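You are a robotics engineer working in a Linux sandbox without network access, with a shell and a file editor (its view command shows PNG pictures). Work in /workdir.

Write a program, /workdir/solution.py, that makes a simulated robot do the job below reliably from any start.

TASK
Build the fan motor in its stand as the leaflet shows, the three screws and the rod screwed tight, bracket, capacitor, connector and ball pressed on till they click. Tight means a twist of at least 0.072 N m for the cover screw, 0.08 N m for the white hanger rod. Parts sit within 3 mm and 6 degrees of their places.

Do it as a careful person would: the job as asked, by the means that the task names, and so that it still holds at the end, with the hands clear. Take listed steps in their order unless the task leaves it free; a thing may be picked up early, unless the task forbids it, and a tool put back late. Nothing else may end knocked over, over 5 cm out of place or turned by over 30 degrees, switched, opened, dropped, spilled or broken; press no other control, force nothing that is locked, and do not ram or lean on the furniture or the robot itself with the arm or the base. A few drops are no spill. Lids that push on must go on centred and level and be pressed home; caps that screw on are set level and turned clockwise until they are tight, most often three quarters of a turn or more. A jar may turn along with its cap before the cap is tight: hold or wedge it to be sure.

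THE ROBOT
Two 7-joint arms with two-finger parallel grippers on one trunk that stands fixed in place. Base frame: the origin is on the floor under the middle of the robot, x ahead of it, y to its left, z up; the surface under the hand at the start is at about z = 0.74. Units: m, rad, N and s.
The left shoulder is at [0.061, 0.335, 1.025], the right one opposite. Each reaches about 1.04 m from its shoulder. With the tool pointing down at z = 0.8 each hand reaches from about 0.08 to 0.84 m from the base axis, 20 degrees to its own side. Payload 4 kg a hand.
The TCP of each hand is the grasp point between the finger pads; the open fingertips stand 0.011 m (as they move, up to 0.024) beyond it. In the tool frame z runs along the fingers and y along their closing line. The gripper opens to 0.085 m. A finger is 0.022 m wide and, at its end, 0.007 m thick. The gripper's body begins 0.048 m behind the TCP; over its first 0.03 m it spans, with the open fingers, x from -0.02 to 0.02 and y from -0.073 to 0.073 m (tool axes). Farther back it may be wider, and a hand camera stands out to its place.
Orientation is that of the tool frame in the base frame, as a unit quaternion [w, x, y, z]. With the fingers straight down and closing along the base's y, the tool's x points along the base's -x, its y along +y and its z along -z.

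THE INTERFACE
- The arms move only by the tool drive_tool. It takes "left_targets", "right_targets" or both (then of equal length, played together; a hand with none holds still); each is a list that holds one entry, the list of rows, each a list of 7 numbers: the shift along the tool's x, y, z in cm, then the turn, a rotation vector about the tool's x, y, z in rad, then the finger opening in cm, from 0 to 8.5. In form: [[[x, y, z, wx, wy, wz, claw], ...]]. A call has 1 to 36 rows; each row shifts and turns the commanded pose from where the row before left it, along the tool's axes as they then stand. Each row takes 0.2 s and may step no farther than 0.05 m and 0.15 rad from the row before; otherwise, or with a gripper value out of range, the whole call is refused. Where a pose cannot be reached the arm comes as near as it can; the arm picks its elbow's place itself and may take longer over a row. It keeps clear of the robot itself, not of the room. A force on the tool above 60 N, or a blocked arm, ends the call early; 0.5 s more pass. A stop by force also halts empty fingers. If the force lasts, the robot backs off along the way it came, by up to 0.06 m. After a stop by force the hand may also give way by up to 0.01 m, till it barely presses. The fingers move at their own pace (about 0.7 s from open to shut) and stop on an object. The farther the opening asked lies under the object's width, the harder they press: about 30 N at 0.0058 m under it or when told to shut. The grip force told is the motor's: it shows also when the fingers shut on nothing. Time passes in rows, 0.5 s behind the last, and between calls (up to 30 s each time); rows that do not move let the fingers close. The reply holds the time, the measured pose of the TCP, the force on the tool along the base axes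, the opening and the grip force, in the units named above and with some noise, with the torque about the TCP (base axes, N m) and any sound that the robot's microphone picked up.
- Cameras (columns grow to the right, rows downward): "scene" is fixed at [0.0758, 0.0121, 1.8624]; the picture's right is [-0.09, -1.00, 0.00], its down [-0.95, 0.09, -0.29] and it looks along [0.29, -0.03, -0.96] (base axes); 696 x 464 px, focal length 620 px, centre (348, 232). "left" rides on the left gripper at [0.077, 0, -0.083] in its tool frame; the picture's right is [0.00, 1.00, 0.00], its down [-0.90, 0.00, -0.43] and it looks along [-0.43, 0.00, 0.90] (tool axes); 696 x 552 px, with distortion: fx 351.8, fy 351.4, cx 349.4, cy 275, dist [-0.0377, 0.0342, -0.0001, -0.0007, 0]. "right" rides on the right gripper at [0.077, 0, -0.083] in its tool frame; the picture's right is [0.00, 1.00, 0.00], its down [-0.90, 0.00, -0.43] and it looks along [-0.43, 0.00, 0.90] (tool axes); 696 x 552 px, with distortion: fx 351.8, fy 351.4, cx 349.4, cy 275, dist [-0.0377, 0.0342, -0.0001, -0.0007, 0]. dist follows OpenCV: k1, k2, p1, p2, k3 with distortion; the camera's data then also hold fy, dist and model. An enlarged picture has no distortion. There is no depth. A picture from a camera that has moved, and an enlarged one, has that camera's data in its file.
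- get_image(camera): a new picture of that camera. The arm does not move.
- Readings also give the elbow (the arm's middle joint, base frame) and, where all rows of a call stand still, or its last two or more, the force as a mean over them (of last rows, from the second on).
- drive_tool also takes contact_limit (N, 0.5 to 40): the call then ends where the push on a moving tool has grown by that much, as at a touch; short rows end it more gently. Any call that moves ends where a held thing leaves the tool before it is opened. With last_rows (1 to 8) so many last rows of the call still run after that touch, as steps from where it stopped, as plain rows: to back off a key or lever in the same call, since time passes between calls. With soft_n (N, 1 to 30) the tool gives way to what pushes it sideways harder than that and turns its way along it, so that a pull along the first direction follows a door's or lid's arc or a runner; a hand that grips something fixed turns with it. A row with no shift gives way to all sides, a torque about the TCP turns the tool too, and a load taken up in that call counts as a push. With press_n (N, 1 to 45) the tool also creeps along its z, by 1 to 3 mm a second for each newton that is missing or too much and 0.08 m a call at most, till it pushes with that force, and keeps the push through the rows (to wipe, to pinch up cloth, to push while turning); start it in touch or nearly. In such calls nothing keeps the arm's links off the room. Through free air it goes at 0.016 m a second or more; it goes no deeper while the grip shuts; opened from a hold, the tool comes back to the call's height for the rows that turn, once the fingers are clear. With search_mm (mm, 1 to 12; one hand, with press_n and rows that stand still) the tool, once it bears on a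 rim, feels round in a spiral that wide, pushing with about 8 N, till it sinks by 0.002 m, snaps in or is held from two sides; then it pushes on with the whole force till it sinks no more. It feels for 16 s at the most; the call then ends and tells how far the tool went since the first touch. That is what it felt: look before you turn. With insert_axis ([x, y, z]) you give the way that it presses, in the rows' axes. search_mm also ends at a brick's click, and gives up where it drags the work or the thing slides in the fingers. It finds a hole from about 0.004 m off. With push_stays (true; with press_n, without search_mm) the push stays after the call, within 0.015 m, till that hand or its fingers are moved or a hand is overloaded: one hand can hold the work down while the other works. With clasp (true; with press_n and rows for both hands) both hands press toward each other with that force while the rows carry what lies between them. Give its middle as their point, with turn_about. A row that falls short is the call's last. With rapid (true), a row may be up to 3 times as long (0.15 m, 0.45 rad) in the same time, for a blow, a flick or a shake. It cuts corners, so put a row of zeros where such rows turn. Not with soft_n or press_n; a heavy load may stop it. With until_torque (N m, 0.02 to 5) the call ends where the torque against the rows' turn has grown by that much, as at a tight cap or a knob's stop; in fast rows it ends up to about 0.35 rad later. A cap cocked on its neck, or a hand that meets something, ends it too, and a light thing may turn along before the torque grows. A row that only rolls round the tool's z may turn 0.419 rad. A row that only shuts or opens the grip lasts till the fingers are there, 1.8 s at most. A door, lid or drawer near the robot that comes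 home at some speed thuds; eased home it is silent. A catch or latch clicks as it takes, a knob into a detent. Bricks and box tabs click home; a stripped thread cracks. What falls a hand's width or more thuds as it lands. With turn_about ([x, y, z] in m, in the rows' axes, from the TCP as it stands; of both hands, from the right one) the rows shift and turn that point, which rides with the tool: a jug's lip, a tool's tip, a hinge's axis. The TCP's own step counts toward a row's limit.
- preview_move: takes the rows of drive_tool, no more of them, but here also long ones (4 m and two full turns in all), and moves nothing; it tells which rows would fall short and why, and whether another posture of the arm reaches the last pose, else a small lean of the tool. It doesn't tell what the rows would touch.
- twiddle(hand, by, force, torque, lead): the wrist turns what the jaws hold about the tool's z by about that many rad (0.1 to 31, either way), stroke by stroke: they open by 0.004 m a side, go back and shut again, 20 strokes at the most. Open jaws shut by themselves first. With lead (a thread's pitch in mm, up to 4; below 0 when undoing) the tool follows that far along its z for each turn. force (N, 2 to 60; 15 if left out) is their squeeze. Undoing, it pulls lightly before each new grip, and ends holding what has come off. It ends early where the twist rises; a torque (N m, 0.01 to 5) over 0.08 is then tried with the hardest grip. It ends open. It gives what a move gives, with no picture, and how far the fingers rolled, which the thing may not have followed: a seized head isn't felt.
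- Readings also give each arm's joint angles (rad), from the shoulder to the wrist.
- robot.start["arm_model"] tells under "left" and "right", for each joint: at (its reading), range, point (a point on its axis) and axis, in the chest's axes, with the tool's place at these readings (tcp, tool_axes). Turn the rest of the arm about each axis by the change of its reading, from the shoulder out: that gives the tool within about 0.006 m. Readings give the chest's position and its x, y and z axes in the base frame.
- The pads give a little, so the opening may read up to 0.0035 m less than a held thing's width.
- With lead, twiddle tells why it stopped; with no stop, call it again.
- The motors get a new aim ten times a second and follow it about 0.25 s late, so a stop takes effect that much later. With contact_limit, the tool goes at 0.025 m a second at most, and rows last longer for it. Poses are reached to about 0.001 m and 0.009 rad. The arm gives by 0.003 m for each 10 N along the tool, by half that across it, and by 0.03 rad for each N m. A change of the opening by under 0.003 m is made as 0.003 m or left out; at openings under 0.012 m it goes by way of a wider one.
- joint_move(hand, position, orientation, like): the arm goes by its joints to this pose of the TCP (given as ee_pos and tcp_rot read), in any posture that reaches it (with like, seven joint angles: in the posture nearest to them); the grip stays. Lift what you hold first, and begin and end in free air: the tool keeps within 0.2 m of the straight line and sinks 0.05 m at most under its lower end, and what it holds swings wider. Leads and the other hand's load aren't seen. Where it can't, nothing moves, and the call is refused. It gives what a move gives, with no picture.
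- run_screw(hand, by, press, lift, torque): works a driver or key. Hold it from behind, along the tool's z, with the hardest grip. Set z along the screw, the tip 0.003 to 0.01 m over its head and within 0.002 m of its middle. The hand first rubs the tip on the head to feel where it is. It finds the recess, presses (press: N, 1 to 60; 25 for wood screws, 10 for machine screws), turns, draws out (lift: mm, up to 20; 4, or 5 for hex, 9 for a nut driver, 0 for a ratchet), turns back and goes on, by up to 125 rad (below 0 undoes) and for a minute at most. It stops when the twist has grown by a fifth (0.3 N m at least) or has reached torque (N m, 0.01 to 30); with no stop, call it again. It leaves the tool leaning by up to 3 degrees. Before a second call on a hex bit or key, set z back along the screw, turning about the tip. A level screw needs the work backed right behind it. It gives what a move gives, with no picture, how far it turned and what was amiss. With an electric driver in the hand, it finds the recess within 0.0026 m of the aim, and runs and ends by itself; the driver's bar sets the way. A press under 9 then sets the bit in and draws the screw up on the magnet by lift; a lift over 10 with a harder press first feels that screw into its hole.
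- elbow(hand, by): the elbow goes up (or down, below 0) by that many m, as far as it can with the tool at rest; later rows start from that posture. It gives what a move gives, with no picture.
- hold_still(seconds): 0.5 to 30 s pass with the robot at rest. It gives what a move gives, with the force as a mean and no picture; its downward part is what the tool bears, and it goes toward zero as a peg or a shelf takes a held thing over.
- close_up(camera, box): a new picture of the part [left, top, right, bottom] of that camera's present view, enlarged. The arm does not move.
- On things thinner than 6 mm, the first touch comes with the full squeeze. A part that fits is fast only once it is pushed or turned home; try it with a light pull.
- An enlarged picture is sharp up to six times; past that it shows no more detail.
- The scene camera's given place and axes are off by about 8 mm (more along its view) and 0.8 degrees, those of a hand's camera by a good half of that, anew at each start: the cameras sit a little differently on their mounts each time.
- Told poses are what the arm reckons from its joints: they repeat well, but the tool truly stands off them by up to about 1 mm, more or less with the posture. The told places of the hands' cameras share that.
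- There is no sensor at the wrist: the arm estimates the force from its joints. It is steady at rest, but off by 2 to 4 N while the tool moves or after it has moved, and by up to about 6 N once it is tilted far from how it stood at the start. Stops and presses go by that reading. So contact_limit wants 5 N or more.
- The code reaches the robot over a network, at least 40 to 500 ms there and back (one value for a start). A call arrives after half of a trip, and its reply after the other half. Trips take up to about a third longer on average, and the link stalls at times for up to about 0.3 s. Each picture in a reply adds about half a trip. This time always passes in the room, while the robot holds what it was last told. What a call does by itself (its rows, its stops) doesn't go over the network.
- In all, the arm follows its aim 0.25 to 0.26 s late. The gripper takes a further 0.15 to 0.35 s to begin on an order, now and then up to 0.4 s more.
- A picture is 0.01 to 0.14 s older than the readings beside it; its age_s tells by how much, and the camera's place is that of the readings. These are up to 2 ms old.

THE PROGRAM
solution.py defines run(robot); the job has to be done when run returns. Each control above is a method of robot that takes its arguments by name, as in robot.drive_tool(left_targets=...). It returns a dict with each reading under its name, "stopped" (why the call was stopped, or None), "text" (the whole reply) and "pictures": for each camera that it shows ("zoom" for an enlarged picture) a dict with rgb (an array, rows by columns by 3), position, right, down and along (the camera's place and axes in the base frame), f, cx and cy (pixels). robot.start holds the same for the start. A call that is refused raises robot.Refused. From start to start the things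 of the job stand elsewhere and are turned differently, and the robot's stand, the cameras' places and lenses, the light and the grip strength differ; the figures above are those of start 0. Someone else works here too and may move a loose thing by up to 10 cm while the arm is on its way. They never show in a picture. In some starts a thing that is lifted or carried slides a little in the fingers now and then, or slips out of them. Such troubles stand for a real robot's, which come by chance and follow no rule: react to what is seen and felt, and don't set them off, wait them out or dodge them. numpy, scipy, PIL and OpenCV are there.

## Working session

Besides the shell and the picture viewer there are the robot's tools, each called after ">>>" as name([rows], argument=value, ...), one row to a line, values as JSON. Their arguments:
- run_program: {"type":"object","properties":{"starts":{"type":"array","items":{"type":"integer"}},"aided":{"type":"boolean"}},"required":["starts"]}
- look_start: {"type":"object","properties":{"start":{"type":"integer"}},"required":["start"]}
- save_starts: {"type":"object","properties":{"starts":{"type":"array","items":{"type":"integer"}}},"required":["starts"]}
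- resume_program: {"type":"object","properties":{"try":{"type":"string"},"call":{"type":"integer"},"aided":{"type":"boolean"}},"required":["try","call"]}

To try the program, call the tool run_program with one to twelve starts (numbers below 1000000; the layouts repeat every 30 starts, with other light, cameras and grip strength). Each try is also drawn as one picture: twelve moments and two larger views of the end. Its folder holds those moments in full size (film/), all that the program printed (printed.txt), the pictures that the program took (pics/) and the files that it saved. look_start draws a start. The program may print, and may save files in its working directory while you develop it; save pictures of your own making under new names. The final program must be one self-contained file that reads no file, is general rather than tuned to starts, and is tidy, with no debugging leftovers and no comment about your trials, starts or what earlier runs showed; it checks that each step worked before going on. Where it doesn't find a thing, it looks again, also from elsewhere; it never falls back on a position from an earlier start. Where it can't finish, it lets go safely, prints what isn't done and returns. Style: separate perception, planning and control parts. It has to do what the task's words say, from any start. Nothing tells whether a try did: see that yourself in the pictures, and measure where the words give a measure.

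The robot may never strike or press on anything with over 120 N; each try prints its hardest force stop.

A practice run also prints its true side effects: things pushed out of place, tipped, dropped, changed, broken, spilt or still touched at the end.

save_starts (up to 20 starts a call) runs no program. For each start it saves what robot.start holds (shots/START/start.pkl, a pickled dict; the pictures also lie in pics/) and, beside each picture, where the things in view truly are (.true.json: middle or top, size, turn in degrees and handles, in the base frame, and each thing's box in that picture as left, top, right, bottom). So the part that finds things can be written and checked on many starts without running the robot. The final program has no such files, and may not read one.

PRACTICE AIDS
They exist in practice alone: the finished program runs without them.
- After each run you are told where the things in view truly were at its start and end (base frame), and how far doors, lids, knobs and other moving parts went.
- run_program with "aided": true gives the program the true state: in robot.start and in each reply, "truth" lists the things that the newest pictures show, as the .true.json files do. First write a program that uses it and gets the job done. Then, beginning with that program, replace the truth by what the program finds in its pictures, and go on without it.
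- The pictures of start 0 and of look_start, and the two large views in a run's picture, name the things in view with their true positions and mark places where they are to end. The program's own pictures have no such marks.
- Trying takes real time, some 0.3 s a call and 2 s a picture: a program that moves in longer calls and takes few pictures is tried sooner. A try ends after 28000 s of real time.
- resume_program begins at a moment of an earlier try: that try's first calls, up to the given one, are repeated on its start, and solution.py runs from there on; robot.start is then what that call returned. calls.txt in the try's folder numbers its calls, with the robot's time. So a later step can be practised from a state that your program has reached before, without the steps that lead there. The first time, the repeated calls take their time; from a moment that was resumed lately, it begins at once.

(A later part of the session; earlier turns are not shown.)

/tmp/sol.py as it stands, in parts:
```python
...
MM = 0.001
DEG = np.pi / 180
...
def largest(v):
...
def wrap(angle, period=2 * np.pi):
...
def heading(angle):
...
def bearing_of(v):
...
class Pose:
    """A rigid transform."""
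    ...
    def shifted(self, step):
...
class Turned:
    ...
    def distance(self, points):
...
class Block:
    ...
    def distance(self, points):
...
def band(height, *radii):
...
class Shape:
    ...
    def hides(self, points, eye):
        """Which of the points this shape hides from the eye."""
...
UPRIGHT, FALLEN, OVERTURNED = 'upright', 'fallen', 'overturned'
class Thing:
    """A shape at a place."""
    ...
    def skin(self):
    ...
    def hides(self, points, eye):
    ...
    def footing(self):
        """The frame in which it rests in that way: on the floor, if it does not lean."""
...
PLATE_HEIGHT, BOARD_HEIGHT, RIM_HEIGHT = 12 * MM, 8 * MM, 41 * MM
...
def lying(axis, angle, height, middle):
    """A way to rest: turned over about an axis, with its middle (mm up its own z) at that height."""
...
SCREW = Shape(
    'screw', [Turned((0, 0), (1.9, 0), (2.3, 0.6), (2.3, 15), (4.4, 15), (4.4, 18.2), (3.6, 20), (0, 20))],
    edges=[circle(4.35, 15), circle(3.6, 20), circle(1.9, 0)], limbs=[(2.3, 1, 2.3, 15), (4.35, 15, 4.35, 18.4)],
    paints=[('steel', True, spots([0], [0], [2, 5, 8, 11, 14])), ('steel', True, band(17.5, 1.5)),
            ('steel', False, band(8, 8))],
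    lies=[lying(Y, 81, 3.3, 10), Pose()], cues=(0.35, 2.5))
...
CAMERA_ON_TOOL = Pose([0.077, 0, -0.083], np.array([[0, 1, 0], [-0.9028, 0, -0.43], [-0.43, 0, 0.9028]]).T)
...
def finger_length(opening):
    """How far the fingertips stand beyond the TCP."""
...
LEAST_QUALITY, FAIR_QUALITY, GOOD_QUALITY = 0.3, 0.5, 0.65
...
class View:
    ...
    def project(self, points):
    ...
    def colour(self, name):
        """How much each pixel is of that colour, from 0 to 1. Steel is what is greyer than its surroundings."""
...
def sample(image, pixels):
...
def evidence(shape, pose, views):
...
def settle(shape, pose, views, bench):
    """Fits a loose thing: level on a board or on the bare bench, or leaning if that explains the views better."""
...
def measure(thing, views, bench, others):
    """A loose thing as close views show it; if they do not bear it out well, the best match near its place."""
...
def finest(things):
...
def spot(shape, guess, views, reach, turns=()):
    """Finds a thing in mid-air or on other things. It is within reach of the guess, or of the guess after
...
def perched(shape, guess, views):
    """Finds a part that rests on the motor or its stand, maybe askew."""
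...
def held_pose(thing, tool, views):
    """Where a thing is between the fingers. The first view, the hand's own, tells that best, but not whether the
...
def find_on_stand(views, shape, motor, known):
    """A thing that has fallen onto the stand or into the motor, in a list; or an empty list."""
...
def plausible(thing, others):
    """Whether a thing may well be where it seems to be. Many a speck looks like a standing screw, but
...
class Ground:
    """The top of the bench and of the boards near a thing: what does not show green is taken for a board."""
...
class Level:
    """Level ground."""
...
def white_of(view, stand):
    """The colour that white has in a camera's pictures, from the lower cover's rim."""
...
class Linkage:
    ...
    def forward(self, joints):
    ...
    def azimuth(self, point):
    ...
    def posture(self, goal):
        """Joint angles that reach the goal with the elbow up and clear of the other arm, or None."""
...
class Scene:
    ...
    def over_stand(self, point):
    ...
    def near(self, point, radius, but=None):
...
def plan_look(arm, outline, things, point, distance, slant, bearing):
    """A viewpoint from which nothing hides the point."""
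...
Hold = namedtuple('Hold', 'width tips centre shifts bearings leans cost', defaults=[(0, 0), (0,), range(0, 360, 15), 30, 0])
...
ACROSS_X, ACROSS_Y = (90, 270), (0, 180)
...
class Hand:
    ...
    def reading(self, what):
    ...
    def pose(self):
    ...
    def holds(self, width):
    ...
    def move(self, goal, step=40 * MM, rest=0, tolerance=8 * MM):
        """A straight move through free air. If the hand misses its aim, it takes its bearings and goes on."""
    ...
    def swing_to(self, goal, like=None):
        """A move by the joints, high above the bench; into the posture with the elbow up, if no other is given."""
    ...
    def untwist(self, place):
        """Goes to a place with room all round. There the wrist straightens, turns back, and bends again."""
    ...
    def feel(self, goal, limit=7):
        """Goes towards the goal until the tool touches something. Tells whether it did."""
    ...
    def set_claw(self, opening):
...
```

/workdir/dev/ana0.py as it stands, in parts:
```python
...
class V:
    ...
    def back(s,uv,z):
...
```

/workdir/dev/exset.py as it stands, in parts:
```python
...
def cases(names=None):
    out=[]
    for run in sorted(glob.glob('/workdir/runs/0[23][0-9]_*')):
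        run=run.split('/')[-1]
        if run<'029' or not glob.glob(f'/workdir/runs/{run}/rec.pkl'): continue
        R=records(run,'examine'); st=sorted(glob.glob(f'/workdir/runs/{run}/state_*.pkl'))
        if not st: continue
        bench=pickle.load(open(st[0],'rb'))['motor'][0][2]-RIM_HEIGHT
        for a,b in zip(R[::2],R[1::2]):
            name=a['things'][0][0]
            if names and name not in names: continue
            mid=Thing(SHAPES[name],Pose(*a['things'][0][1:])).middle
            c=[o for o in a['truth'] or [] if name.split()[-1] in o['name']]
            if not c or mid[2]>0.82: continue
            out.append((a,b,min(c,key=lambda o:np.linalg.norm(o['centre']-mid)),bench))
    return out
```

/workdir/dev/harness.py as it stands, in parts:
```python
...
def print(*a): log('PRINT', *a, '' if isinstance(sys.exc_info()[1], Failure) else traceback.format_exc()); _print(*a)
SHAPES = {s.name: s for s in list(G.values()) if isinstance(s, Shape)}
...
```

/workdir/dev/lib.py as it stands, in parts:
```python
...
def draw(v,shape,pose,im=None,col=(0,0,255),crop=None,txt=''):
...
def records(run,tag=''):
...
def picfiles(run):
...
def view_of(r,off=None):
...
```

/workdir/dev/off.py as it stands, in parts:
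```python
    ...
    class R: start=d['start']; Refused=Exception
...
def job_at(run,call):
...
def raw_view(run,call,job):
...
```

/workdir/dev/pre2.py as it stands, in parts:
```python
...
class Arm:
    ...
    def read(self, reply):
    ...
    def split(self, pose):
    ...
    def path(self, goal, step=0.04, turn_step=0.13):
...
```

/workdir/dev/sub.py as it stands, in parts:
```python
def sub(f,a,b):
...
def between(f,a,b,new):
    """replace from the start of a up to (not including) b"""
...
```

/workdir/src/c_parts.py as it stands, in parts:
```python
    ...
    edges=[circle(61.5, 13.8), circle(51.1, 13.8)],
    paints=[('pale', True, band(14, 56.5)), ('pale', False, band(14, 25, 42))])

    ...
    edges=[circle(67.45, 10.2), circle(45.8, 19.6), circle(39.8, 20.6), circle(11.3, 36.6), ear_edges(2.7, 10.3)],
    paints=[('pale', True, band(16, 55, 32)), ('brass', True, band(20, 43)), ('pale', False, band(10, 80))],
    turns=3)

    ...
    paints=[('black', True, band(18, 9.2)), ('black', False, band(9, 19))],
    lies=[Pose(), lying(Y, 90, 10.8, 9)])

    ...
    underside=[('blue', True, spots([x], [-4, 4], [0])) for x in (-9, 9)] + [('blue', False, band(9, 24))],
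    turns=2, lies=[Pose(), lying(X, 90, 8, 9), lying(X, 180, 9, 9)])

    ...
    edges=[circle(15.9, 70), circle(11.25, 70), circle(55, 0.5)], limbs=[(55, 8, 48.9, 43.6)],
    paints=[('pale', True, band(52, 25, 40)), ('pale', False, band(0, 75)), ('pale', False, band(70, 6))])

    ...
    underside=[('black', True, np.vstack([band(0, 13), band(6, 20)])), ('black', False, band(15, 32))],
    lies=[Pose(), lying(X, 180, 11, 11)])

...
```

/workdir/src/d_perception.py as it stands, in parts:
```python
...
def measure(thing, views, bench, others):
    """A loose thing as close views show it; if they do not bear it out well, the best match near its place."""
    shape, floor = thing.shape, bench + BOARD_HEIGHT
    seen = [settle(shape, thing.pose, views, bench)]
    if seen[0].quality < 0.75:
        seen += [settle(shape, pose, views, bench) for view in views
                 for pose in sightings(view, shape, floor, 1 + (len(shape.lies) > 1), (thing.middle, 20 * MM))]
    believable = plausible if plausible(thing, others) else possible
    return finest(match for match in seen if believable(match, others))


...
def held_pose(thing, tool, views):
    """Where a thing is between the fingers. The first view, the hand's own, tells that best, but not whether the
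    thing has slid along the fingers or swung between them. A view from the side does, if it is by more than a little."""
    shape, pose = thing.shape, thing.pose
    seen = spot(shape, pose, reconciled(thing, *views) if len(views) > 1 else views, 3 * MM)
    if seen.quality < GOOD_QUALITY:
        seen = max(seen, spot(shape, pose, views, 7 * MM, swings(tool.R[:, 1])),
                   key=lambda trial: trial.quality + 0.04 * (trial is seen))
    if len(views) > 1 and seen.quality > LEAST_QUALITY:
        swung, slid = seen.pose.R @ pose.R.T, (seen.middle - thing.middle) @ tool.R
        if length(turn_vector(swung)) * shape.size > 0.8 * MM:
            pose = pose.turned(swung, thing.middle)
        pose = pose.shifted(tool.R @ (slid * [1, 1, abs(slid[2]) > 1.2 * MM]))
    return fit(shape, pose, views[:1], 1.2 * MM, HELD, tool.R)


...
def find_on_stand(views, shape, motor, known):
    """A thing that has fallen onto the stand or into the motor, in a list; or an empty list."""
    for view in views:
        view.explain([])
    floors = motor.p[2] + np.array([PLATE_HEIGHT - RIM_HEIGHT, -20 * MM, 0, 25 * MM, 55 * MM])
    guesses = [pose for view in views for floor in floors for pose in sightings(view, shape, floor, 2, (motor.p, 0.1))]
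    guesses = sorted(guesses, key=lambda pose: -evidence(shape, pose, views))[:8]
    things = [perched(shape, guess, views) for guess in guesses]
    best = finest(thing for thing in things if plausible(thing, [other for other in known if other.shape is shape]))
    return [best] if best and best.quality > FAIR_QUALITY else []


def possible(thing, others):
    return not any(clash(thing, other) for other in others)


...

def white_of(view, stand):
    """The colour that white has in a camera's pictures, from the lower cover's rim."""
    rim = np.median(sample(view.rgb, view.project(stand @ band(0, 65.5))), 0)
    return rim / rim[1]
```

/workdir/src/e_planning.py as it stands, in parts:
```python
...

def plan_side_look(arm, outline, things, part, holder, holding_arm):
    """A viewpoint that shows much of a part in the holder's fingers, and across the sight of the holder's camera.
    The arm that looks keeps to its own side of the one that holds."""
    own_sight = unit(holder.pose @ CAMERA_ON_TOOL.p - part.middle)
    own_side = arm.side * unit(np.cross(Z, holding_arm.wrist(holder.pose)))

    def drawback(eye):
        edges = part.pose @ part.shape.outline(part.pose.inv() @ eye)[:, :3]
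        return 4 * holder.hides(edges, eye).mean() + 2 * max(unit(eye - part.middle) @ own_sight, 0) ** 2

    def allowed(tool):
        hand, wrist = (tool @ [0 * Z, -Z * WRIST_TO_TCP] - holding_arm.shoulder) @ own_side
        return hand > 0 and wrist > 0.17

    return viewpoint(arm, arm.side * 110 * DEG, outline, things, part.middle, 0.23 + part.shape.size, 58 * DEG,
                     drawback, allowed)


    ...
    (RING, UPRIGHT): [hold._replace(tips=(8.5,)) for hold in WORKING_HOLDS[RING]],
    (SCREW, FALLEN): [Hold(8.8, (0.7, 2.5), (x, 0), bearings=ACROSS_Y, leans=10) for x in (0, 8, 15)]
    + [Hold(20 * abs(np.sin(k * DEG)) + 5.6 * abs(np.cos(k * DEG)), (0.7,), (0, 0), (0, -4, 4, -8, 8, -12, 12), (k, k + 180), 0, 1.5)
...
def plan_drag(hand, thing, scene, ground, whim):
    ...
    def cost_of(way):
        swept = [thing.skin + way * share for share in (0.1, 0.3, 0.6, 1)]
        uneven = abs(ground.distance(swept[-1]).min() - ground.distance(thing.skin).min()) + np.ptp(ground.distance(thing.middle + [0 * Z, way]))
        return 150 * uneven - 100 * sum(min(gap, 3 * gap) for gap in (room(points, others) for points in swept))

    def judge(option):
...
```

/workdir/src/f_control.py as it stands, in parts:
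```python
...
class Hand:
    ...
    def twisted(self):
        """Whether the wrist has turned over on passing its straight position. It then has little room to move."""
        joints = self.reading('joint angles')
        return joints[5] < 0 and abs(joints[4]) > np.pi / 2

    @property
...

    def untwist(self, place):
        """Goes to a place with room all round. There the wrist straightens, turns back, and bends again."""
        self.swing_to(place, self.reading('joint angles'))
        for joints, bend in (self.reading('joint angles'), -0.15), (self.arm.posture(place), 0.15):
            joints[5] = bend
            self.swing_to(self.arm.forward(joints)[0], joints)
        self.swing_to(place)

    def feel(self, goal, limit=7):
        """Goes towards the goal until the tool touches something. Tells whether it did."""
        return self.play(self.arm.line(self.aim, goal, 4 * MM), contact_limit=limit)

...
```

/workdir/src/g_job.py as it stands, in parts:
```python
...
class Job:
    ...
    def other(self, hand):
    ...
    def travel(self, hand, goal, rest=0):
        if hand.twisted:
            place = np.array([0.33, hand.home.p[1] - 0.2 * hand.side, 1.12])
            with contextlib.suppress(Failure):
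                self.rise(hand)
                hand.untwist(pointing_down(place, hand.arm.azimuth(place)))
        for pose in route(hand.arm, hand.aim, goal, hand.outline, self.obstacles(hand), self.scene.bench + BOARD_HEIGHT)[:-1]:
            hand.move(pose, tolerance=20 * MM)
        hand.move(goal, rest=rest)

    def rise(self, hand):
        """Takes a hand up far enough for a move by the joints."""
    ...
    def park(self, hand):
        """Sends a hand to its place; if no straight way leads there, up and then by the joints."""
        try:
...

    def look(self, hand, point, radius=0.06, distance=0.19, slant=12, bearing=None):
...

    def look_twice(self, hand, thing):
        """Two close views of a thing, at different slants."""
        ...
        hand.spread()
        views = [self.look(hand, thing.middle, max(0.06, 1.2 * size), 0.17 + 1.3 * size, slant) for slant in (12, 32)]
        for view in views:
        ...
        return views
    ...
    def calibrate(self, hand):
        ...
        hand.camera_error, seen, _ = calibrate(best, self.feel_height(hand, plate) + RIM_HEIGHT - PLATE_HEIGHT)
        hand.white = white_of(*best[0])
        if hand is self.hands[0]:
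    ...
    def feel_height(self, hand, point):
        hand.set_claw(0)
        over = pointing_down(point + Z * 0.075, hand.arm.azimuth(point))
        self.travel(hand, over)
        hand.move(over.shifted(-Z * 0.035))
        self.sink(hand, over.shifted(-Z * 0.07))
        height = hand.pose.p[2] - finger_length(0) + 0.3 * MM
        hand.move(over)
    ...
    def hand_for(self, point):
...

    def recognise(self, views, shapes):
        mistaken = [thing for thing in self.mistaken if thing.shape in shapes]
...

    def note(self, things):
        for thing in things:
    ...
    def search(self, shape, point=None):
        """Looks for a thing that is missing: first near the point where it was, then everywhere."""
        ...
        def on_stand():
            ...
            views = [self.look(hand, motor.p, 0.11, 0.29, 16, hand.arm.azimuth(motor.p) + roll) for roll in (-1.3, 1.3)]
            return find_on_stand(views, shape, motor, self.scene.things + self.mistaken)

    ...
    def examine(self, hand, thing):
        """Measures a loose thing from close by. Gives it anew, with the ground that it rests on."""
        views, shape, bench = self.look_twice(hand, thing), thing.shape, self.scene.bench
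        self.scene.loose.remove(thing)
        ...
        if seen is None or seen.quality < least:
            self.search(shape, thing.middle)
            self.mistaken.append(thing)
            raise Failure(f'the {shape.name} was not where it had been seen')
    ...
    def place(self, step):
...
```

```bash
cd /workdir && cp -r src /tmp/src_036 && python3 - <<'E'
import sys; sys.path.insert(0,'dev')
from sub import *
# A
sub('f','''        """Whether the wrist has turned over on passing its straight position. It then has little room to move."""
        joints = self.reading('joint angles')
        return joints[5] < 0 and abs(joints[4]) > np.pi / 2
''','''        """Whether the shoulder or the wrist has turned over on passing its straight position. The arm then
        has little room to move."""
        joints = self.reading('joint angles')
        return abs(joints[2]) > np.pi / 2 or (joints[5] < 0 and abs(joints[4]) > np.pi / 2)
''')
between('f','    def untwist(self, place):','    def feel(','''    def untwist(self, place):
        """Goes to a place with room all round, and there into the usual posture. A wrist that has turned over
        first straightens, turns back, and bends again."""
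        self.swing_to(place, self.reading('joint angles'))
        if self.reading('joint angles')[5] < 0:
            for joints, bend in (self.reading('joint angles'), -0.15), (self.arm.posture(place), 0.15):
                joints[5] = bend
                self.swing_to(self.arm.forward(joints)[0], joints)
        self.swing_to(place)

''')
sub('g','''            self.rise(hand)
            hand.swing_to(hand.home)

''','''            self.rise(hand)
            hand.swing_to(hand.home)
        if abs(hand.reading('joint angles')[2]) > 0.8:
            with contextlib.suppress(Failure):
                hand.swing_to(hand.home)

''')
sub('g','''"""Sends a hand to its place; if no straight way leads there, up and then by the joints."""''','''"""Sends a hand to its place; if no straight way leads there, up and then by the joints. An upper arm
        that has turned on the way is turned back."""''')
# B
between('d','def white_of(view, stand):',None,'''def white_of(sights):
    """The colour that white has in a camera's pictures, from the lower cover's rim where it does not glare."""
    rim = np.vstack([sample(view.rgb, view.project(stand @ band(0, 65.5))) for view, stand in sights])
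    rim = np.median(rim[largest(rim) <= max(245, np.percentile(largest(rim), 20))], 0)
    return rim / rim[1]
''')
sub('g','white_of(*best[0])','white_of(best)')
# C
sub('c',"    lies=[Pose(), lying(X, 180, 11, 11)])","    lies=[Pose(), lying(X, 180, 11, 11)], leans=12)")
sub('c',"lies=[Pose(), lying(X, 90, 8, 9), lying(X, 180, 9, 9)])","lies=[Pose(), lying(X, 90, 8, 9), lying(X, 180, 9, 9)], leans=20)")
sub('c',"lies=[Pose(), lying(Y, 90, 10.8, 9)])","lies=[Pose(), lying(Y, 90, 10.8, 9)], leans=20)")
sub('c',"('pale', False, band(14, 25, 42))])","('pale', False, band(14, 25, 42))], leans=6)")
sub('c',"('pale', False, band(10, 80))],\n    turns=3)","('pale', False, band(10, 80))],\n    turns=3, leans=6)")
sub('c',"('pale', False, band(70, 6))])","('pale', False, band(70, 6))], leans=8)")
# D, I
sub('d','''    """A loose thing as close views show it; if they do not bear it out well, the best match near its place."""''','''    """A loose thing as close views show it; if they do not bear it out well, the best match near its place.
    Clear edges bear out any thing but a screw, even where the light falsifies its colour."""''')
sub('d','''(thing.middle, 20 * MM))]
    believable = plausible if plausible(thing, others) else possible
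    return finest(match for match in seen if believable(match, others))
''','''(thing.middle, reach))]
    believable = plausible if plausible(thing, others) else possible
    best = finest(match for match in seen if believable(match, others))
    if best and (best.quality > LEAST_QUALITY or (shape is not SCREW and evidence(shape, best.pose, views) > 0.55)):
        return best
    return None
''')
sub('d','''    shape, floor = thing.shape, bench + BOARD_HEIGHT
    seen = [settle''','''    shape, floor, reach = thing.shape, bench + BOARD_HEIGHT, 20 * MM + thing.shape.size
    seen = [settle''')
between('g','''        views, shape, bench = self.look_twice(hand, thing), thing.shape, self.scene.bench''','''            self.search(shape, thing.middle)
            self.mistaken''','''        shape, bench = thing.shape, self.scene.bench
        wish = hand.arm.azimuth(thing.middle) + (0, 1, -1)[self.setbacks % 3]
        views = self.look_twice(hand, thing, open_side(thing, self.scene.near(thing.middle, 0.05, but=thing), wish))
        self.scene.loose.remove(thing)
        if self.scene.over_stand(thing.middle):
            seen = perched(shape, thing.pose, views)
            ground = seen.quality > FAIR_QUALITY and Level(bench + PLATE_HEIGHT)
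        else:
            seen = measure(thing, views, bench, self.scene.things)
            ground = seen and Ground(views[0], seen.middle, bench)
        if not ground:
''')
sub('g','''    def look_twice(self, hand, thing):''','''    def look_twice(self, hand, thing, bearing=None):''')
sub('g','''        views = [self.look(hand, thing.middle, max(0.06, 1.2 * size), 0.17 + 1.3 * size, slant) for slant in (12, 32)]''','''        views = [self.look(hand, thing.middle, max(0.06, 1.2 * size), 0.17 + 1.3 * size, slant, bearing)
                 for slant in (12, 32)]''')
# E
sub('e','''def plan_side_look(''','''def open_side(thing, others, wish):
    """The bearing near the wished one from which its neighbours hide the least of a thing."""
    marks = thing.skin[thing.skin[:, 2] >= thing.middle[2]]

    def cost(bearing):
        eye = thing.middle + 0.1 * heading(bearing) + 0.16 * Z
        return abs(bearing - wish) + 10 * sum(other.hides(marks, eye).mean() for other in others)

    return min(wish + np.arange(-7, 8) * 20 * DEG, key=cost)


def plan_side_look(''')
# F
sub('e',"[Hold(8.8, (0.7, 2.5), (x, 0), bearings=ACROSS_Y, leans=10) for x in (0, 8, 15)]","[Hold(8.8, (0.7, 2.5), (x, 0), bearings=ACROSS_Y, leans=lean) for x, lean in ((0, 0), (8, 10), (15, 0))]")
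# G
between('d','''    best = finest(thing for thing in things if plausible(thing, [other''','''    return [best] if best and best.quality > FAIR''','''    alike, unlike = ([other for other in known if (other.shape is shape) == same] for same in (True, False))
    best = finest(thing for thing in things if plausible(thing, alike) and rests_on(thing, unlike))
''')
sub('d','''def possible(thing, others):''','''def rests_on(thing, others):
    """Whether a thing touches the others without sinking into them."""
    gaps = np.min([other.distance(thing.skin) for other in others], axis=0)
    return gaps.min() < 3 * MM and (gaps < -1.5 * MM).mean() < 0.1


def possible(thing, others):''')
sub('g',"motor, self.scene.things + self.mistaken)","motor, self.known([shape]))")
between('g','    def recognise(self, views, shapes):','    def note(self','''    def known(self, shapes):
        """What is not to be taken for things of these shapes."""
        return self.scene.things + [thing for thing in self.mistaken if thing.shape in shapes]

    def recognise(self, views, shapes):
        return recognise(views, shapes, self.scene.motor, self.known(shapes))

''')
E
grep -n "missed the screw" -B8 runs/036_start35/log.txt | cut -c1-190 | head -70; grep -n "regard rod" -A4 runs/036_start53/log.txt | cut -c1-220 | head -30
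```

```text
162- 565  1160 !! elbow ['elbow']
163- 568  1166   sank right left 7.10 at (477.5 124.8 819.5) F [1.9 1.2 1.6]
164- 569  1166   gauged -0.90
165- 569  1166 ===== screw 3 cpu 102 02:03
166- 576  1175 examined right screw q 0.48 (407.1 -268.6 751.6) tilt 81.0 yaw 130.9 moved (-0.4 0.5 0.0) truth d(-0.9 0.4 0.6) t81 y-109.0
167- 576  1175 grasp shift right in footing (18.5 0.0 26.2) lean 10 tilt 10 roll -70 open 22.80
168- 581  1184 hover (-0.2 0.0 0.0) edge 0.31
169- 582  1187   sank right left -0.10 at (394.9 -254.9 774.4) F [0.8 0.8 1.6]
170: 585  1191 PRINT screw 3: the fingers missed the screw 
171- 591  1198 examined right screw q 0.37 (410.2 -266.9 751.6) tilt 81.0 yaw 127.0 moved (3.1 1.7 -0.0) truth d(-0.8 0.1 0.6) t81 y28.0
172- 591  1198 grasp shift right in footing (2.8 2.8 24.7) lean 0 tilt 0 roll -18 open 32.10
173- 596  1206 hover (0.3 0.5 0.0) edge 0.34
174- 597  1209   sank right left 1.00 at (406.8 -266.1 771.0) F [1.5 1.5 4.5]
175: 600  1214 PRINT screw 3: the fingers missed the screw 
--
188- 661  1305   spotted (-6.7 -1.2 -4.5) [-3.6  0.6  0.4] [0.33, 0.46] truth d(1.3 -10.8 -25.3) t0 y-46.0
189- 661  1305   spotted (-1.7 6.0 -6.9) [ 0.2 -0.   0. ] [0.25, 0.16] truth d(-115.1 -68.9 -1.6) t0 y-46.0
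190- 661  1305 PRINT screw 3: the screw was not where it had been seen 
191- 669  1325   spotted (7.6 3.9 6.4) [ 0.1  0.2 -0.4] [0.79, 0.77] truth d(-114.9 -67.0 -3.4) t0 y-46.0
192- 669  1325 examined right screw q 0.78 (480.1 -9.0 782.6) tilt 82.2 yaw 150.5 moved (7.7 3.9 6.5) truth d(-114.9 -67.0 -3.4) t0 y-46.0
193- 669  1325 grasp shift right in footing (0.0 8.0 24.7) lean 0 tilt 1 roll 23 open 34.00
194- 673  1332 hover (0.9 0.1 0.0) edge 0.56
195- 674  1335   sank right left 0.20 at (475.5 -15.7 801.2) F [1.7 0.9 1. ]
196: 677  1340 PRINT screw 3: the fingers missed the screw 
347: 974  2067   regard rod shift (-0.0 -0.5 -0.0) turn -0.0 edges [0.24, 0.07] spot (7.4 0.1 -0.8) (-0.1 0.1 -0.0) q 0.23 eye 171 truth d(0.6 0.1 21.7) t0 y-150.0
348- 974  2067   remeasured stator (0.0 0.0 0.0) tilt 0.0 yaw 0.0 edges [0.0]
349- 975  2069   MISSED aim right (468.5 -44.1 968.7) (0.4 0.2 4.1) [ 0.7  0.5  0.2  1.4 -0.1  1.2 -1.6]
350- 977  2071   sank right left 36.90 at (469.4 -44.1 972.6) F [1.9 0.1 0.2]
351- 977  2071   over seat 28.90
352: 984  2084   regard rod shift (-0.3 1.0 0.0) turn 0.0 edges [0.21, 0.19] spot (5.0 1.4 5.5) (-0.4 0.3 0.0) q 0.25 eye 170 truth d(0.3 -0.3 20.1) t1 y-150.0
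353- 984  2084   remeasured stator (0.0 -0.0 0.0) tilt 0.0 yaw 0.0 edges [0.01]
354- 985  2086   MISSED aim right (469.6 -43.8 968.7) (-0.0 0.0 3.7) [ 0.7  0.5  0.2  1.4 -0.1  1.2 -1.6]
355- 987  2088   sank right left 36.80 at (469.9 -43.4 972.5) F [ 1.6 -0.1 -0.3]
356- 987  2088   over seat 28.80
357: 994  2100   regard rod shift (-0.8 0.3 -0.0) turn 0.0 edges [0.22, 0.21] spot (7.2 1.2 -1.7) (-0.1 0.0 -0.0) q 0.25 eye 170 truth d(0.0 0.0 20.5) t1 y-150.0
358- 994  2100   remeasured stator (0.0 0.0 0.0) tilt 0.0 yaw 0.0 edges [0.01]
359- 995  2102   MISSED aim right (470.8 -44.4 968.7) (-0.5 0.2 3.7) [ 0.7  0.5  0.2  1.4 -0.1  1.2 -1.6]
360- 997  2105   sank right left 36.80 at (471.3 -43.9 972.5) F [0.4 1.2 0.2]
361- 997  2105   over seat 28.80
362:1004  2117   regard rod shift (0.1 -0.1 0.0) turn 0.0 edges [0.23, 0.16] spot (7.6 1.2 -2.5) (-0.2 -0.3 0.0) q 0.23 eye 170 truth d(0.5 0.1 20.3) t1 y-150.0
363-1004  2117   remeasured stator (0.0 0.0 0.0) tilt 0.0 yaw 0.0 edges [0.0]
364-1005  2119   MISSED aim right (469.4 -44.4 968.7) (0.9 -0.3 3.6) [ 0.7  0.5  0.2  1.4 -0.1  1.2 -1.6]
365-1007  2122   sank right left 36.80 at (468.8 -44.2 972.5) F [ 1.5  0.8 -0.1]
366-1007  2122   over seat 28.80
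367:1014  2134   regard rod shift (-0.8 -0.3 -0.0) turn 0.0 edges [0.21, 0.18] spot (7.9 0.8 -1.8) (-0.5 0.1 0.0) q 0.20 eye 170 truth d(-0.6 1.4 20.2) t1 y-150.0
368-1014  2134   remeasured stator (0.0 0.0 0.0) tilt 0.0 yaw 0.0 edges [0.01]
369-1015  2136   MISSED aim right (470.2 -44.6 968.7) (-0.8 -0.1 3.4) [ 0.7  0.5  0.2  1.4 -0.1  1.2 -1.6]
370-1017  2138   sank right left 36.50 at (470.9 -43.9 972.2) F [ 0.8 -0.5 -0.1]
371-1017  2138   over seat 28.50
372:1024  2150   regard rod shift (0.4 0.3 0.0) turn 0.0 edges [0.23, 0.24] spot (7.5 1.2 -3.7) (0.1 0.2 -0.1) q 0.22 eye 171 truth d(-0.1 0.6 20.5) t1 y-150.0
373-1024  2150   remeasured stator (0.0 0.0 0.0) tilt 0.0 yaw 0.0 edges [0.0]
374-1025  2152   MISSED aim right (470.2 -45.4 968.7) (0.7 0.4 3.5) [ 0.7  0.5  0.2  1.4 -0.1  1.2 -1.6]
375-1027  2155   sank right left 36.20 at (470.2 -45.5 971.9) F [ 0.8  0.4 -0.2]
376-1027  2155   over seat 28.20
```

```bash
cd /workdir && python3 - <<'E'
import sys; sys.path.insert(0,'dev')
from sub import *
sub('d','''    if len(views) > 1 and seen.quality > LEAST_QUALITY:
''','''    if seen.quality < FAIR_QUALITY:
        drops = np.arange(13 * MM, thing.skin[:, 2].max() - tool.p[2] + finger_length(0), 13 * MM)
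        seen = max([seen, *(spot(shape, pose.shifted(-Z * drop), views, 7 * MM) for drop in drops)],
                   key=lambda trial: trial.quality + 0.1 * (trial is seen))
    if len(views) > 1 and seen.quality > LEAST_QUALITY:
''')
sub('g','''        hand.set_claw(0)
        if not hand.holds(width):
            hand.set_claw(opening)
''','''        hand.set_claw(0)
        if thing.shape is SCREW and thing.stance == FALLEN:     # it swings round between the pads
            width = min(width, max(hand.opening, 4 * MM) + MM)
        if not hand.holds(width):
            hand.set_claw(opening)
''')
E
cat > /tmp/h.py <<'E'
exec(open('/workdir/dev/off.py').read())
part,n=int(sys.argv[1]),int(sys.argv[2]); k=0
for run in sorted(glob.glob('/workdir/runs/03[26]_*')):
    run=run.split('/')[-1]; R=records(run)
    for i,r in enumerate(R):
        if r['tag']!='held': continue
        vs=[x for x in R[max(i-2,0):i] if x['tag']=='regard' and x['at']==r['at']]
        if len(vs)<2: continue
        old=Thing(SHAPES[r['before'][0]],Pose(*r['before'][1:])); tool=Pose(*r['tool'])
        if old.skin[:,2].max()-tool.p[2]+0.0238<0.013: continue
        k+=1
        if k%n!=part: continue
        V=[view_of(x) for x in vs]; was=V[0][1][0]; V=[v[0] for v in V]
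        if evidence(old.shape,was.pose,V)>0.55: continue
        new=held_pose(old,tool,V)
        print(run,r['at'],old.shape.name,'ev',round(evidence(old.shape,was.pose,V),2),'->',round(evidence(old.shape,new,V),2),(new.p-was.pose.p)*1e3)
E
(python3 /tmp/h.py 0 2 & python3 /tmp/h.py 1 2; wait) 2>&1 | sort | awk '{print}' | cut -c1-120 | head -60; grep -n "missed the screw" -B6 runs/03[26]_*/log.txt | grep "grasp" | cut -c1-150
```

```text
032_start33 806 rod ev 0.5 -> 0.49 [ 0.03 -0.07  0.2 ]
032_start33 875 bell ev 0.53 -> 0.54 [-0.13  0.02  0.  ]
032_start33 910 ball ev 0.44 -> 0.39 [ 0.05 -0.09  0.1 ]
032_start34 154 stator ev 0.5 -> 0.5 [0. 0. 0.]
032_start34 789 capacitor ev 0.5 -> 0.5 [-0. -0.  0.]
032_start34 859 rod ev 0.48 -> 0.49 [-0.02  0.03 -0.1 ]
032_start34 927 bell ev 0.35 -> 0.38 [-0.05  0.04 -0.1 ]
032_start34 962 ball ev 0.37 -> 0.36 [ 0.12 -0.2   0.2 ]
032_start37 817 rod ev 0.5 -> 0.48 [ 0.11 -0.12  0.4 ]
032_start39 957 rod ev 0.51 -> 0.52 [-0.03  0.03 -0.1 ]
032_start40 987 rod ev 0.49 -> 0.49 [ 0.08 -0.01  0.33]
032_start47 726 capacitor ev 0.5 -> 0.54 [-0.15  0.1  -0.06]
032_start49 159 stator ev 0.49 -> 0.5 [0.11 0.04 0.36]
032_start49 769 capacitor ev 0.53 -> 0.5 [ 0.11 -0.17  0.19]
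032_start49 955 ball ev 0.54 -> 0.54 [-0. -0. -0.]
032_start52 653 collar ev 0.53 -> 0.5 [-0.04  0.07 -0.1 ]
032_start52 914 rod ev 0.53 -> 0.53 [-0.01  0.02 -0.1 ]
036_start42 780 rod ev 0.44 -> 0.43 [-0.04  0.07 -0.2 ]
036_start43 748 rod ev 0.55 -> 0.55 [-0.  0.  0.]
036_start45 866 rod ev 0.53 -> 0.53 [0.02 0.03 0.12]
036_start45 978 ball ev 0.5 -> 0.46 [-0.03 -0.27  0.14]
036_start46 153 stator ev 0.47 -> 0.47 [ 0. -0.  0.]
036_start46 810 rod ev 0.5 -> 0.49 [ 0.04 -0.03  0.21]
036_start46 913 ball ev 0.49 -> 0.5 [-0.    0.   -0.01]
036_start48 154 stator ev 0.49 -> 0.49 [-0.  0.  0.]
036_start48 816 rod ev 0.36 -> 0.4 [ 0.15  0.38 -0.45]
036_start50 830 rod ev 0.41 -> 0.42 [ 0.02 -0.07 -0.  ]
036_start50 933 ball ev 0.38 -> 0.44 [-0.04  0.06 -0.1 ]
036_start51 1275 rod ev 0.49 -> 0.49 [ 0.02 -0.03  0.1 ]
036_start51 1380 ball ev 0.48 -> 0.53 [-0.1   0.12 -0.2 ]
036_start53 1004 rod ev 0.2 -> 0.62 [ -1.33   0.28 -20.39]
036_start53 1014 rod ev 0.2 -> 0.62 [ -0.12  -1.13 -20.65]
036_start53 1024 rod ev 0.23 -> 0.61 [ -0.49  -0.32 -20.1 ]
036_start53 1034 rod ev 0.2 -> 0.58 [ -0.84   0.56 -20.05]
036_start53 1044 rod ev 0.15 -> 0.6 [ -1.11  -2.05 -19.82]
036_start53 1054 rod ev 0.18 -> 0.6 [  0.11  -2.26 -19.93]
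036_start53 1064 rod ev 0.21 -> 0.62 [ -0.43  -0.73 -19.46]
036_start53 1074 rod ev 0.2 -> 0.56 [ -0.7    0.46 -19.87]
036_start53 1083 rod ev 0.22 -> 0.56 [ -0.47   0.48 -19.74]
036_start53 1120 rod ev 0.54 -> 0.52 [-0.02 -0.02 -0.1 ]
036_start53 1226 ball ev 0.46 -> 0.45 [ 0.51 -0.66  1.  ]
036_start53 974 rod ev 0.16 -> 0.5 [ -0.11   0.39 -21.03]
036_start53 984 rod ev 0.2 -> 0.61 [ -0.04  -0.79 -20.21]
036_start53 994 rod ev 0.21 -> 0.62 [ -0.35  -0.62 -20.72]
036_start54 632 collar ev 0.5 -> 0.5 [-0.01  0.   -0.  ]
036_start54 794 rod ev 0.51 -> 0.42 [0.26 0.17 1.6 ]
036_start55 824 rod ev 0.5 -> 0.46 [ 0.05 -0.08  0.3 ]
runs/032_start40/log.txt-138- 465   968 grasp pass left in footing (-13.0 0.0 24.6) lean 0 tilt 0 roll 38 open 9.50
runs/032_start40/log.txt-140- 473   985 grasp pass left in footing (-13.0 0.0 24.6) lean 0 tilt 0 roll 39 open 9.50
runs/036_start35/log.txt-167- 576  1175 grasp shift right in footing (18.5 0.0 26.2) lean 10 tilt 10 roll -70 open 22.80
runs/036_start35/log.txt-172- 591  1198 grasp shift right in footing (2.8 2.8 24.7) lean 0 tilt 0 roll -18 open 32.10
runs/036_start35/log.txt-193- 669  1325 grasp shift right in footing (0.0 8.0 24.7) lean 0 tilt 1 roll 23 open 34.00
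```

```bash
cd /workdir && cat > /tmp/c.py <<'E'
exec(open('/workdir/dev/exset.py').read())
part,n=int(sys.argv[1]),int(sys.argv[2])
C=cases(['ball','connector','collar','rotor ring','upper cover','bell'])
for k,(a,b,o,bench) in enumerate(C):
    if k%n!=part: continue
    (v1,T),(v2,_)=view_of(a),view_of(b); t=T[0]
    t0=time.time(); s=settle(t.shape,t.pose,[v1,v2],bench); dt=time.time()-t0
    tl=Thing(t.shape,s.pose).footing.tilt/DEG
    if tl>1 or s.quality<0.5 or dt>1.5: print(a['run'],a['at'],t.shape.name,'q %.2f tilt %.1f truth %s'%(s.quality,tl,o['tilt']),(s.middle-o['centre'])*1e3,'%.1fs'%dt)
print(len(C))
E
(python3 /tmp/c.py 0 2 & python3 /tmp/c.py 1 2; wait) 2>&1 | sort | cut -c1-120 | head -50
```

```text
                  ~~~~~~~^^^
                  ~~~~~~~^^^
    (v1,T),(v2,_)=view_of(a),view_of(b); t=T[0]
    (v1,T),(v2,_)=view_of(a),view_of(b); t=T[0]
  File "/tmp/c.py", line 6, in <module>
  File "/tmp/c.py", line 6, in <module>
  File "<string>", line 43, in picfile
  File "<string>", line 43, in picfile
  File "<string>", line 45, in view_of
  File "<string>", line 45, in view_of
031_start2 1079 bell q 0.59 tilt 3.4 truth 0 [-0.93 -2.47 -0.58] 0.8s
031_start8 809 bell q 0.73 tilt 2.0 truth 0 [-1.76 -1.42 -0.91] 0.8s
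032_start34 911 bell q 0.71 tilt 2.4 truth 0 [-2.08  1.07 -0.13] 0.8s
032_start47 859 bell q 0.74 tilt 2.2 truth 0 [ 0.59  1.66 -0.76] 0.9s
035_start40 1107 ball q 0.00 tilt 0.0 truth 180 [ 0.96 -1.65  0.7 ] 0.2s
KeyError: 1090
KeyError: 1166
Traceback (most recent call last):
Traceback (most recent call last):
```

```bash
cd /workdir && python3 - <<'E'
import sys; sys.path.insert(0,'dev')
from sub import *
sub('c',"('pale', False, band(70, 6))], leans=8)","('pale', False, band(70, 6))])")
sub('dev/exset.py',"if run<'029' or","if run<'029' or run[:3] in ('033','034','035') or")
E
(python3 /tmp/c.py 0 2 & python3 /tmp/c.py 1 2; wait) 2>&1 | sort | cut -c1-120 | head -50
```

```text
031_start2 1079 bell q 0.48 tilt 0.0 truth 0 [ 0.1  -0.57  0.1 ] 0.1s
231
231
```

```bash
cd /workdir && cat > /tmp/o.py <<'E'
exec(open('/workdir/dev/off.py').read())
for run in sorted(glob.glob('/workdir/runs/036_*')):
    run=run.split('/')[-1]; job=job_at(run,0); out=[]; t0=time.time()
    for t in job.scene.loose:
        h=job.hand_for(t.middle); az=h.arm.azimuth(t.middle)
        b=open_side(t,job.scene.near(t.middle,0.05,but=t),az)
        if abs(b-az)>0.01:
            tools=[plan_look(h.arm,h.outline,job.scene.things,t.middle,0.17+1.3*t.shape.size,s*DEG,b) for s in (12,32)]
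            out.append('%s %d (%d %d)'%(t.shape.name,round((b-az)/DEG),*[round(wrap(bearing_of(x@CAMERA_ON_TOOL.p-t.middle)-az)/DEG) for x in tools]))
    print(run,out,'%.1f'%(time.time()-t0))
run='036_start35'; job=job_at(run,600)
calls=sorted(picfiles(run)); print([c for c in calls if 600<c<680])
E
python3 /tmp/o.py; W=170 dev/lg 036_start35 600 670 "xxx" | cut -c1-150 | head -30
```

```text
036_start35 [] 0.1
036_start41 [] 0.0
036_start42 [] 0.0
036_start43 [] 0.0
036_start45 [] 0.1
036_start46 [] 0.0
036_start48 [] 0.0
036_start50 [] 0.1
036_start51 [] 0.1
036_start53 [] 0.0
036_start54 [] 0.1
036_start55 [] 0.1
[603, 606, 609, 612, 615, 618, 621, 624, 627, 630, 633, 636, 639, 641, 643, 645, 650, 652, 654, 656, 659, 661, 666, 669, 673]
 600 1214 PRINT screw 3: the fingers missed the screw 
 612 1228 recognised 1 of 1 screw 0.44 412,-267;
 612 1228 PRINT screw 3: the screw was not where it had been seen 
 624 1243 recognised 1 of 1 screw 0.30 296,-258;
 624 1243 PRINT screw 3: the screw was not where it had been seen 
 636 1258 recognised 0 of 1 
 656 1290 recognised 0 of 1 
 661 1305 spotted (2.6 4.1 0) [-0.2 0.8 -3.8] [0.42, 0.44] truth d(-1.8 -134.4 -1.3) t0 y-64.0
 661 1305 spotted (-3.8 -0.8 -5.6) [ 0.1 -0.3 -1.9] [0.26, 0.5] truth d(-0.5 -5.6 -7.0) t0 y-46.0
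 661 1305 spotted (-0.1 8.6 -5.5) [ 0. 0.6 -0.3] [0.9, 0.07] truth d(-13.4 29.1 48.2) t0 y-64.0
 661 1305 spotted (-7.1 0.7 1.7) [ 2.8 -15.5 4.3] [0.52, 0.28] truth d(-1.2 3.0 1.0) t0 y-46.0
 661 1305 spotted (-2.6 3.5 11.7) [-0.5 -1.4 2.1] [0.39, 0.62] truth d(-5.5 -137.9 -9.9) t0 y-64.0
 661 1305 spotted (-3.9 5.9 8.0) [-0. -0.1 0. ] [0.36, 0.18] truth d(-1.0 -136.0 -6.7) t0 y-64.0
 661 1305 spotted (-6.7 -1.2 -4.5) [-3.6 0.6 0.4] [0.33, 0.46] truth d(1.3 -10.8 -25.3) t0 y-46.0
 661 1305 spotted (-1.7 6.0 -6.9) [ 0.2 -0. 0. ] [0.25, 0.16] truth d(-115.1 -68.9 -1.6) t0 y-46.0
 661 1305 PRINT screw 3: the screw was not where it had been seen 
 669 1325 spotted (7.6 3.9 6.4) [ 0.1 0.2 -0.4] [0.79, 0.77] truth d(-114.9 -67.0 -3.4) t0 y-46.0
 669 1325 examined right screw q 0.78 (480.1 -9.0 782.6) tilt 82.2 yaw 150.5 moved (7.7 3.9 6.5) truth d(-114.9 -67.0 -3.4) t0 y-46.0
 669 1325 grasp shift right in footing (0.0 8.0 24.7) lean 0 tilt 1 roll 23 open 34.00
```

```bash
cd /workdir && cat > /tmp/o.py <<'E'
exec(open('/workdir/dev/off.py').read())
run='036_start35'; job=job_at(run,600)
t=[t for t in job.scene.loose if t.shape is SCREW][0]; job.scene.loose.remove(t)
R=records(run,'survey'); r=[x for x in R if x['at']==612][0]; t=Thing(SCREW,Pose(*r['things'][0][1:])); print(t.middle,t.pose.yaw/DEG)
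ims=[]; near=job.scene.near(t.middle,0.05); print([x.shape.name for x in near])
az=job.hands[1].arm.azimuth(t.middle); marks=t.skin[t.skin[:,2]>=t.middle[2]]
print([(k*20,round(sum(o.hides(marks,t.middle+0.1*heading(az+k*20*DEG)+0.16*Z).mean() for o in near),2)) for k in range(-7,8)], (open_side(t,near,az)-az)/DEG)
for c in (603,606,609,612,615,618):
    v=raw_view(run,c,job); im=draw(v,SCREW,t.pose,crop=5)
    im=np.ascontiguousarray(v.rgb[:,:,::-1]).astype(np.uint8)
    for o in near: im=draw(v,o.shape,o.pose,im,(0,255,0))
    ims.append(draw(v,SCREW,t.pose,im,crop=5,txt=str(c)))
cv2.imwrite('/tmp/m.png',np.vstack([np.hstack(ims[:3]),np.hstack(ims[3:])]))
V=[raw_view(run,c,job) for c in (659,661)]
print(find_on_stand(V,SCREW,job.scene.motor,job.scene.things))
E
python3 /tmp/o.py
```

```text
[ 0.41 -0.27  0.75] 164.09298926109537
['screwdriver']
[(-140, np.float64(0.0)), (-120, np.float64(0.0)), (-100, np.float64(0.0)), (-80, np.float64(0.0)), (-60, np.float64(0.13)), (-40, np.float64(0.2)), (-20, np.float64(0.2)), (0, np.float64(0.2)), (20, np.float64(0.17)), (40, np.float64(0.13)), (60, np.float64(0.0)), (80, np.float64(0.0)), (100, np.float64(0.0)), (120, np.float64(0.0)), (140, np.float64(0.0))] 59.99999999999999
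[]
```

View /tmp/m.png

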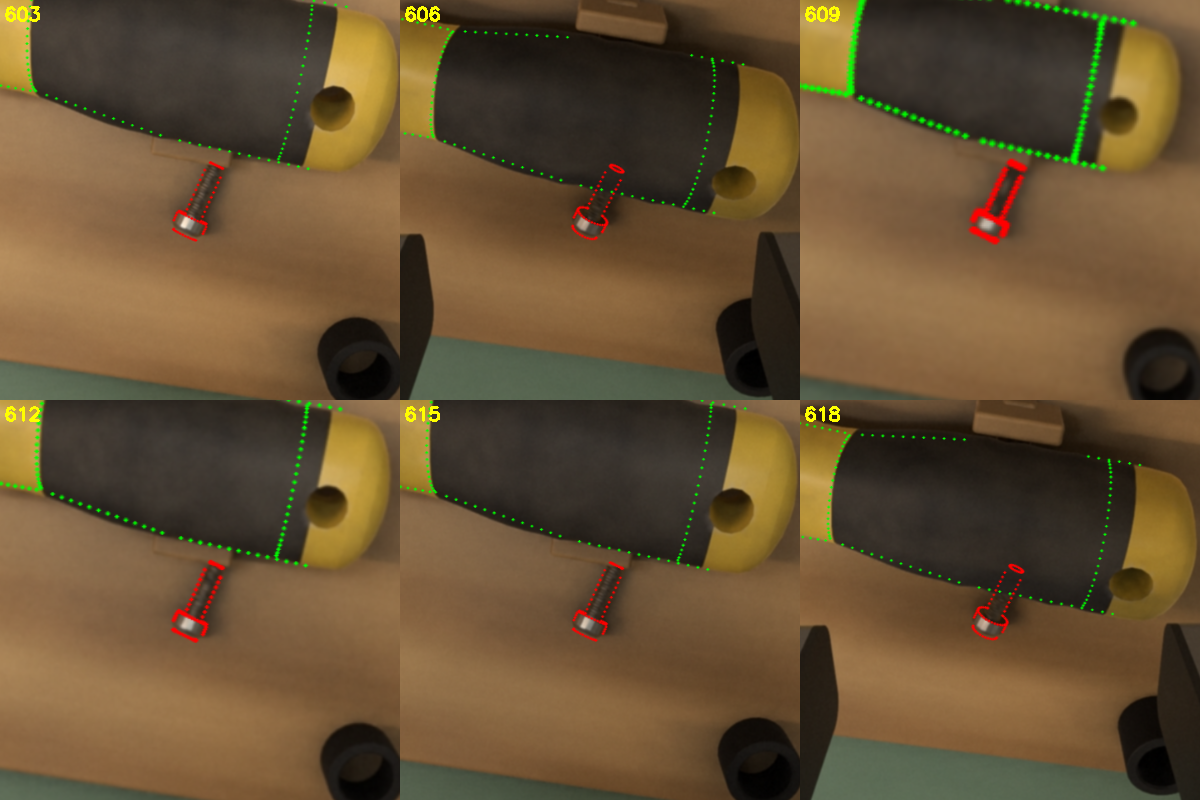

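```bash
cd /workdir && python3 - <<'E'
import sys; sys.path.insert(0,'dev')
from sub import *
sub('e',"eye = thing.middle + 0.1 * heading(bearing) + 0.16 * Z","eye = thing.middle + 0.12 * heading(bearing) + 0.16 * Z")
sub('e',"abs(bearing - wish) + 10 * sum(other","abs(bearing - wish) + 15 * sum(other")
between('e','''        uneven = abs(ground.distance(swept[-1])''','''        return 150 * uneven''','''        uneven = abs(ground.distance(swept[-1]).min() - ground.distance(thing.skin).min())
        uneven += np.ptp(ground.distance(thing.middle + [0 * Z, way]))
''')
E
awk 'length>124 {print FILENAME": "FNR": "length}' src/*.py; sed -n 1,115p dev/dry.py | cut -c1-200 | head -70
```

```text
src/c_parts.py: 135: 125
src/c_parts.py: 137: 130
src/e_planning.py: 208: 126
src/e_planning.py: 306: 125
src/e_planning.py: 307: 133
src/e_planning.py: 324: 125
src/e_planning.py: 380: 126
src/e_planning.py: 382: 126
src/e_planning.py: 474: 127
src/e_planning.py: 532: 125
src/f_control.py: 48: 125
src/f_control.py: 99: 125
src/g_job.py: 11: 125
src/g_job.py: 55: 126
src/g_job.py: 269: 126
src/g_job.py: 472: 128
# dry run with mock perception: python3 dev/dry.py part nparts [names]
exec(open('/workdir/dev/off.py').read())
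import os,traceback
src=open('/workdir/dev/ev.py').read().split("if __name__")[0].split('\n',2)[2]; exec(src)
cv2.setNumThreads(1)
def scenes():
    os.makedirs('/workdir/dev/scenes',exist_ok=True)
    for name,make in cases():
        def get(name=name,make=make):
            f=f'/workdir/dev/scenes/{name}.pkl'
            if not os.path.exists(f):
                V,motor,T=make(); bench=motor.p[2]-RIM_HEIGHT
                found=recognise(V,[s.shape for s in leaflet_steps()]+[STRIP,DRIVER],motor,[Thing(LOWER_COVER,motor)]); out=[]
                for t in found:
                    v=min(V,key=lambda v:np.abs((v.project(t.middle)-v.size/2)/v.size).max()); v.explain([]); g=Ground(v,t.middle,bench)
                    out.append((t.shape.name,t.pose.p,t.pose.R,t.quality,g.__dict__))
                pickle.dump((motor.p,motor.R,out),open(f,'wb'))
            return pickle.load(open(f,'rb'))
        yield name,get
START=pickle.load(open('/workdir/runs/029_start5/state_0588.pkl','rb'))['start']
class Fake:
    start=START; Refused=KeyError
    def hold_still(s,**k): return dict(START,text='')
    def joint_move(s,**k): say('[SWING]'); return dict(START,text='')
OUT=[]
def say(*a): OUT.append(' '.join(map(str,a)))
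Hand.pose=property(lambda h:getattr(h,'aim',Pose())); Hand.opening=property(lambda h:h.load.width if getattr(h,'load',None) else getattr(h,'claw',.06))
def jts(h):
    a=h.arm; q=np.array([-a.side*bearing_of(a.wrist(h.aim)),.5,0,1.6,0,1.1,-a.side*a.roll(h.aim)])
    for _ in range(12): q+=a.towards(h.aim,q,np.arange(7)!=2)[0]
    return q
def play(h,poses,rest=0,**o):
    h.rows=getattr(h,'rows',0)+len(poses)+3
    for g in poses:
        if isinstance(g,Pose): h.aim=g
        else: h.claw=g
    if isinstance(g:=poses[-1] if len(poses) else None,Pose) and not h.arm.spans(g): say('[beyond %s %s]'%(h.name,(g.p*1e3).round()))
    return False
Hand.twisted=False; Hand.reading=(lambda old:lambda h,w:old(h,w) if w!='joint angles' or not hasattr(h,'aim') else jts(h))(Hand.reading); Hand.swing_to=lambda h,g:(say('[SWING]'),setattr(h,'aim',g)); 
class FV:
    hands=[]
    def explain(s,t): pass
    def edge_score(s,*a): return [1]
Hand.picture=lambda *a:FV()
def fit(shape,pose,*a): return pose
def held_pose(thing,tool,views):
    if len(views)<2: say('[ONE VIEW %s %s %s %s]'%(thing.shape.name,(tool.p*1e3).round(),tool.axis.round(1),LASTF))
    return thing.pose
def spot(shape,guess,*a): return Thing(shape,guess)
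def looks_seated(*a): return True
def turned_round(t,v,s): return upright(t.pose.p,JOB[0].scene.motor.yaw+0.01)
JOB=[0]
def screw_head(s,v): return s
def likeness(*a): return 1
Job.nip_screw=(lambda old:lambda *a:old(*a) or True)(Job.nip_screw)
def examine(job,hand,thing):
    job.look_twice(hand,thing); return thing,getattr(thing,'ground',Level(job.scene.bench+BOARD_HEIGHT))
Job.examine=examine
def sink(job,hand,goal):
    who=sys._getframe(1).f_code.co_name
    left={'lower':8,'gauge':8,'lay_down':12}.get(who,0)*MM
    if who=='pick' and sys._getframe(1).f_locals['beyond']: left=3*MM
    hand.feel(goal.shifted(Z*left)); return left
Job.sink=sink
_cg=Job.choose_grasp
def cg(job,hands,thing,*a):
    g,p=_cg(job,hands,thing,*a)
    if not g: say('NOGRASP'); return g,p
    c=thing.footing.inv()@g.tool; lean=angle_between(c.axis,-Z)/DEG
    if (p!='work' and not (thing.shape is SCREW and p=='pass')) or g.opening-g.width<.013: say('%s:%s %s l%.0f o%.0f;'%(thing.shape.name,p,g.hand.name[0],lean,(g.opening-g.width)*1e3))
```

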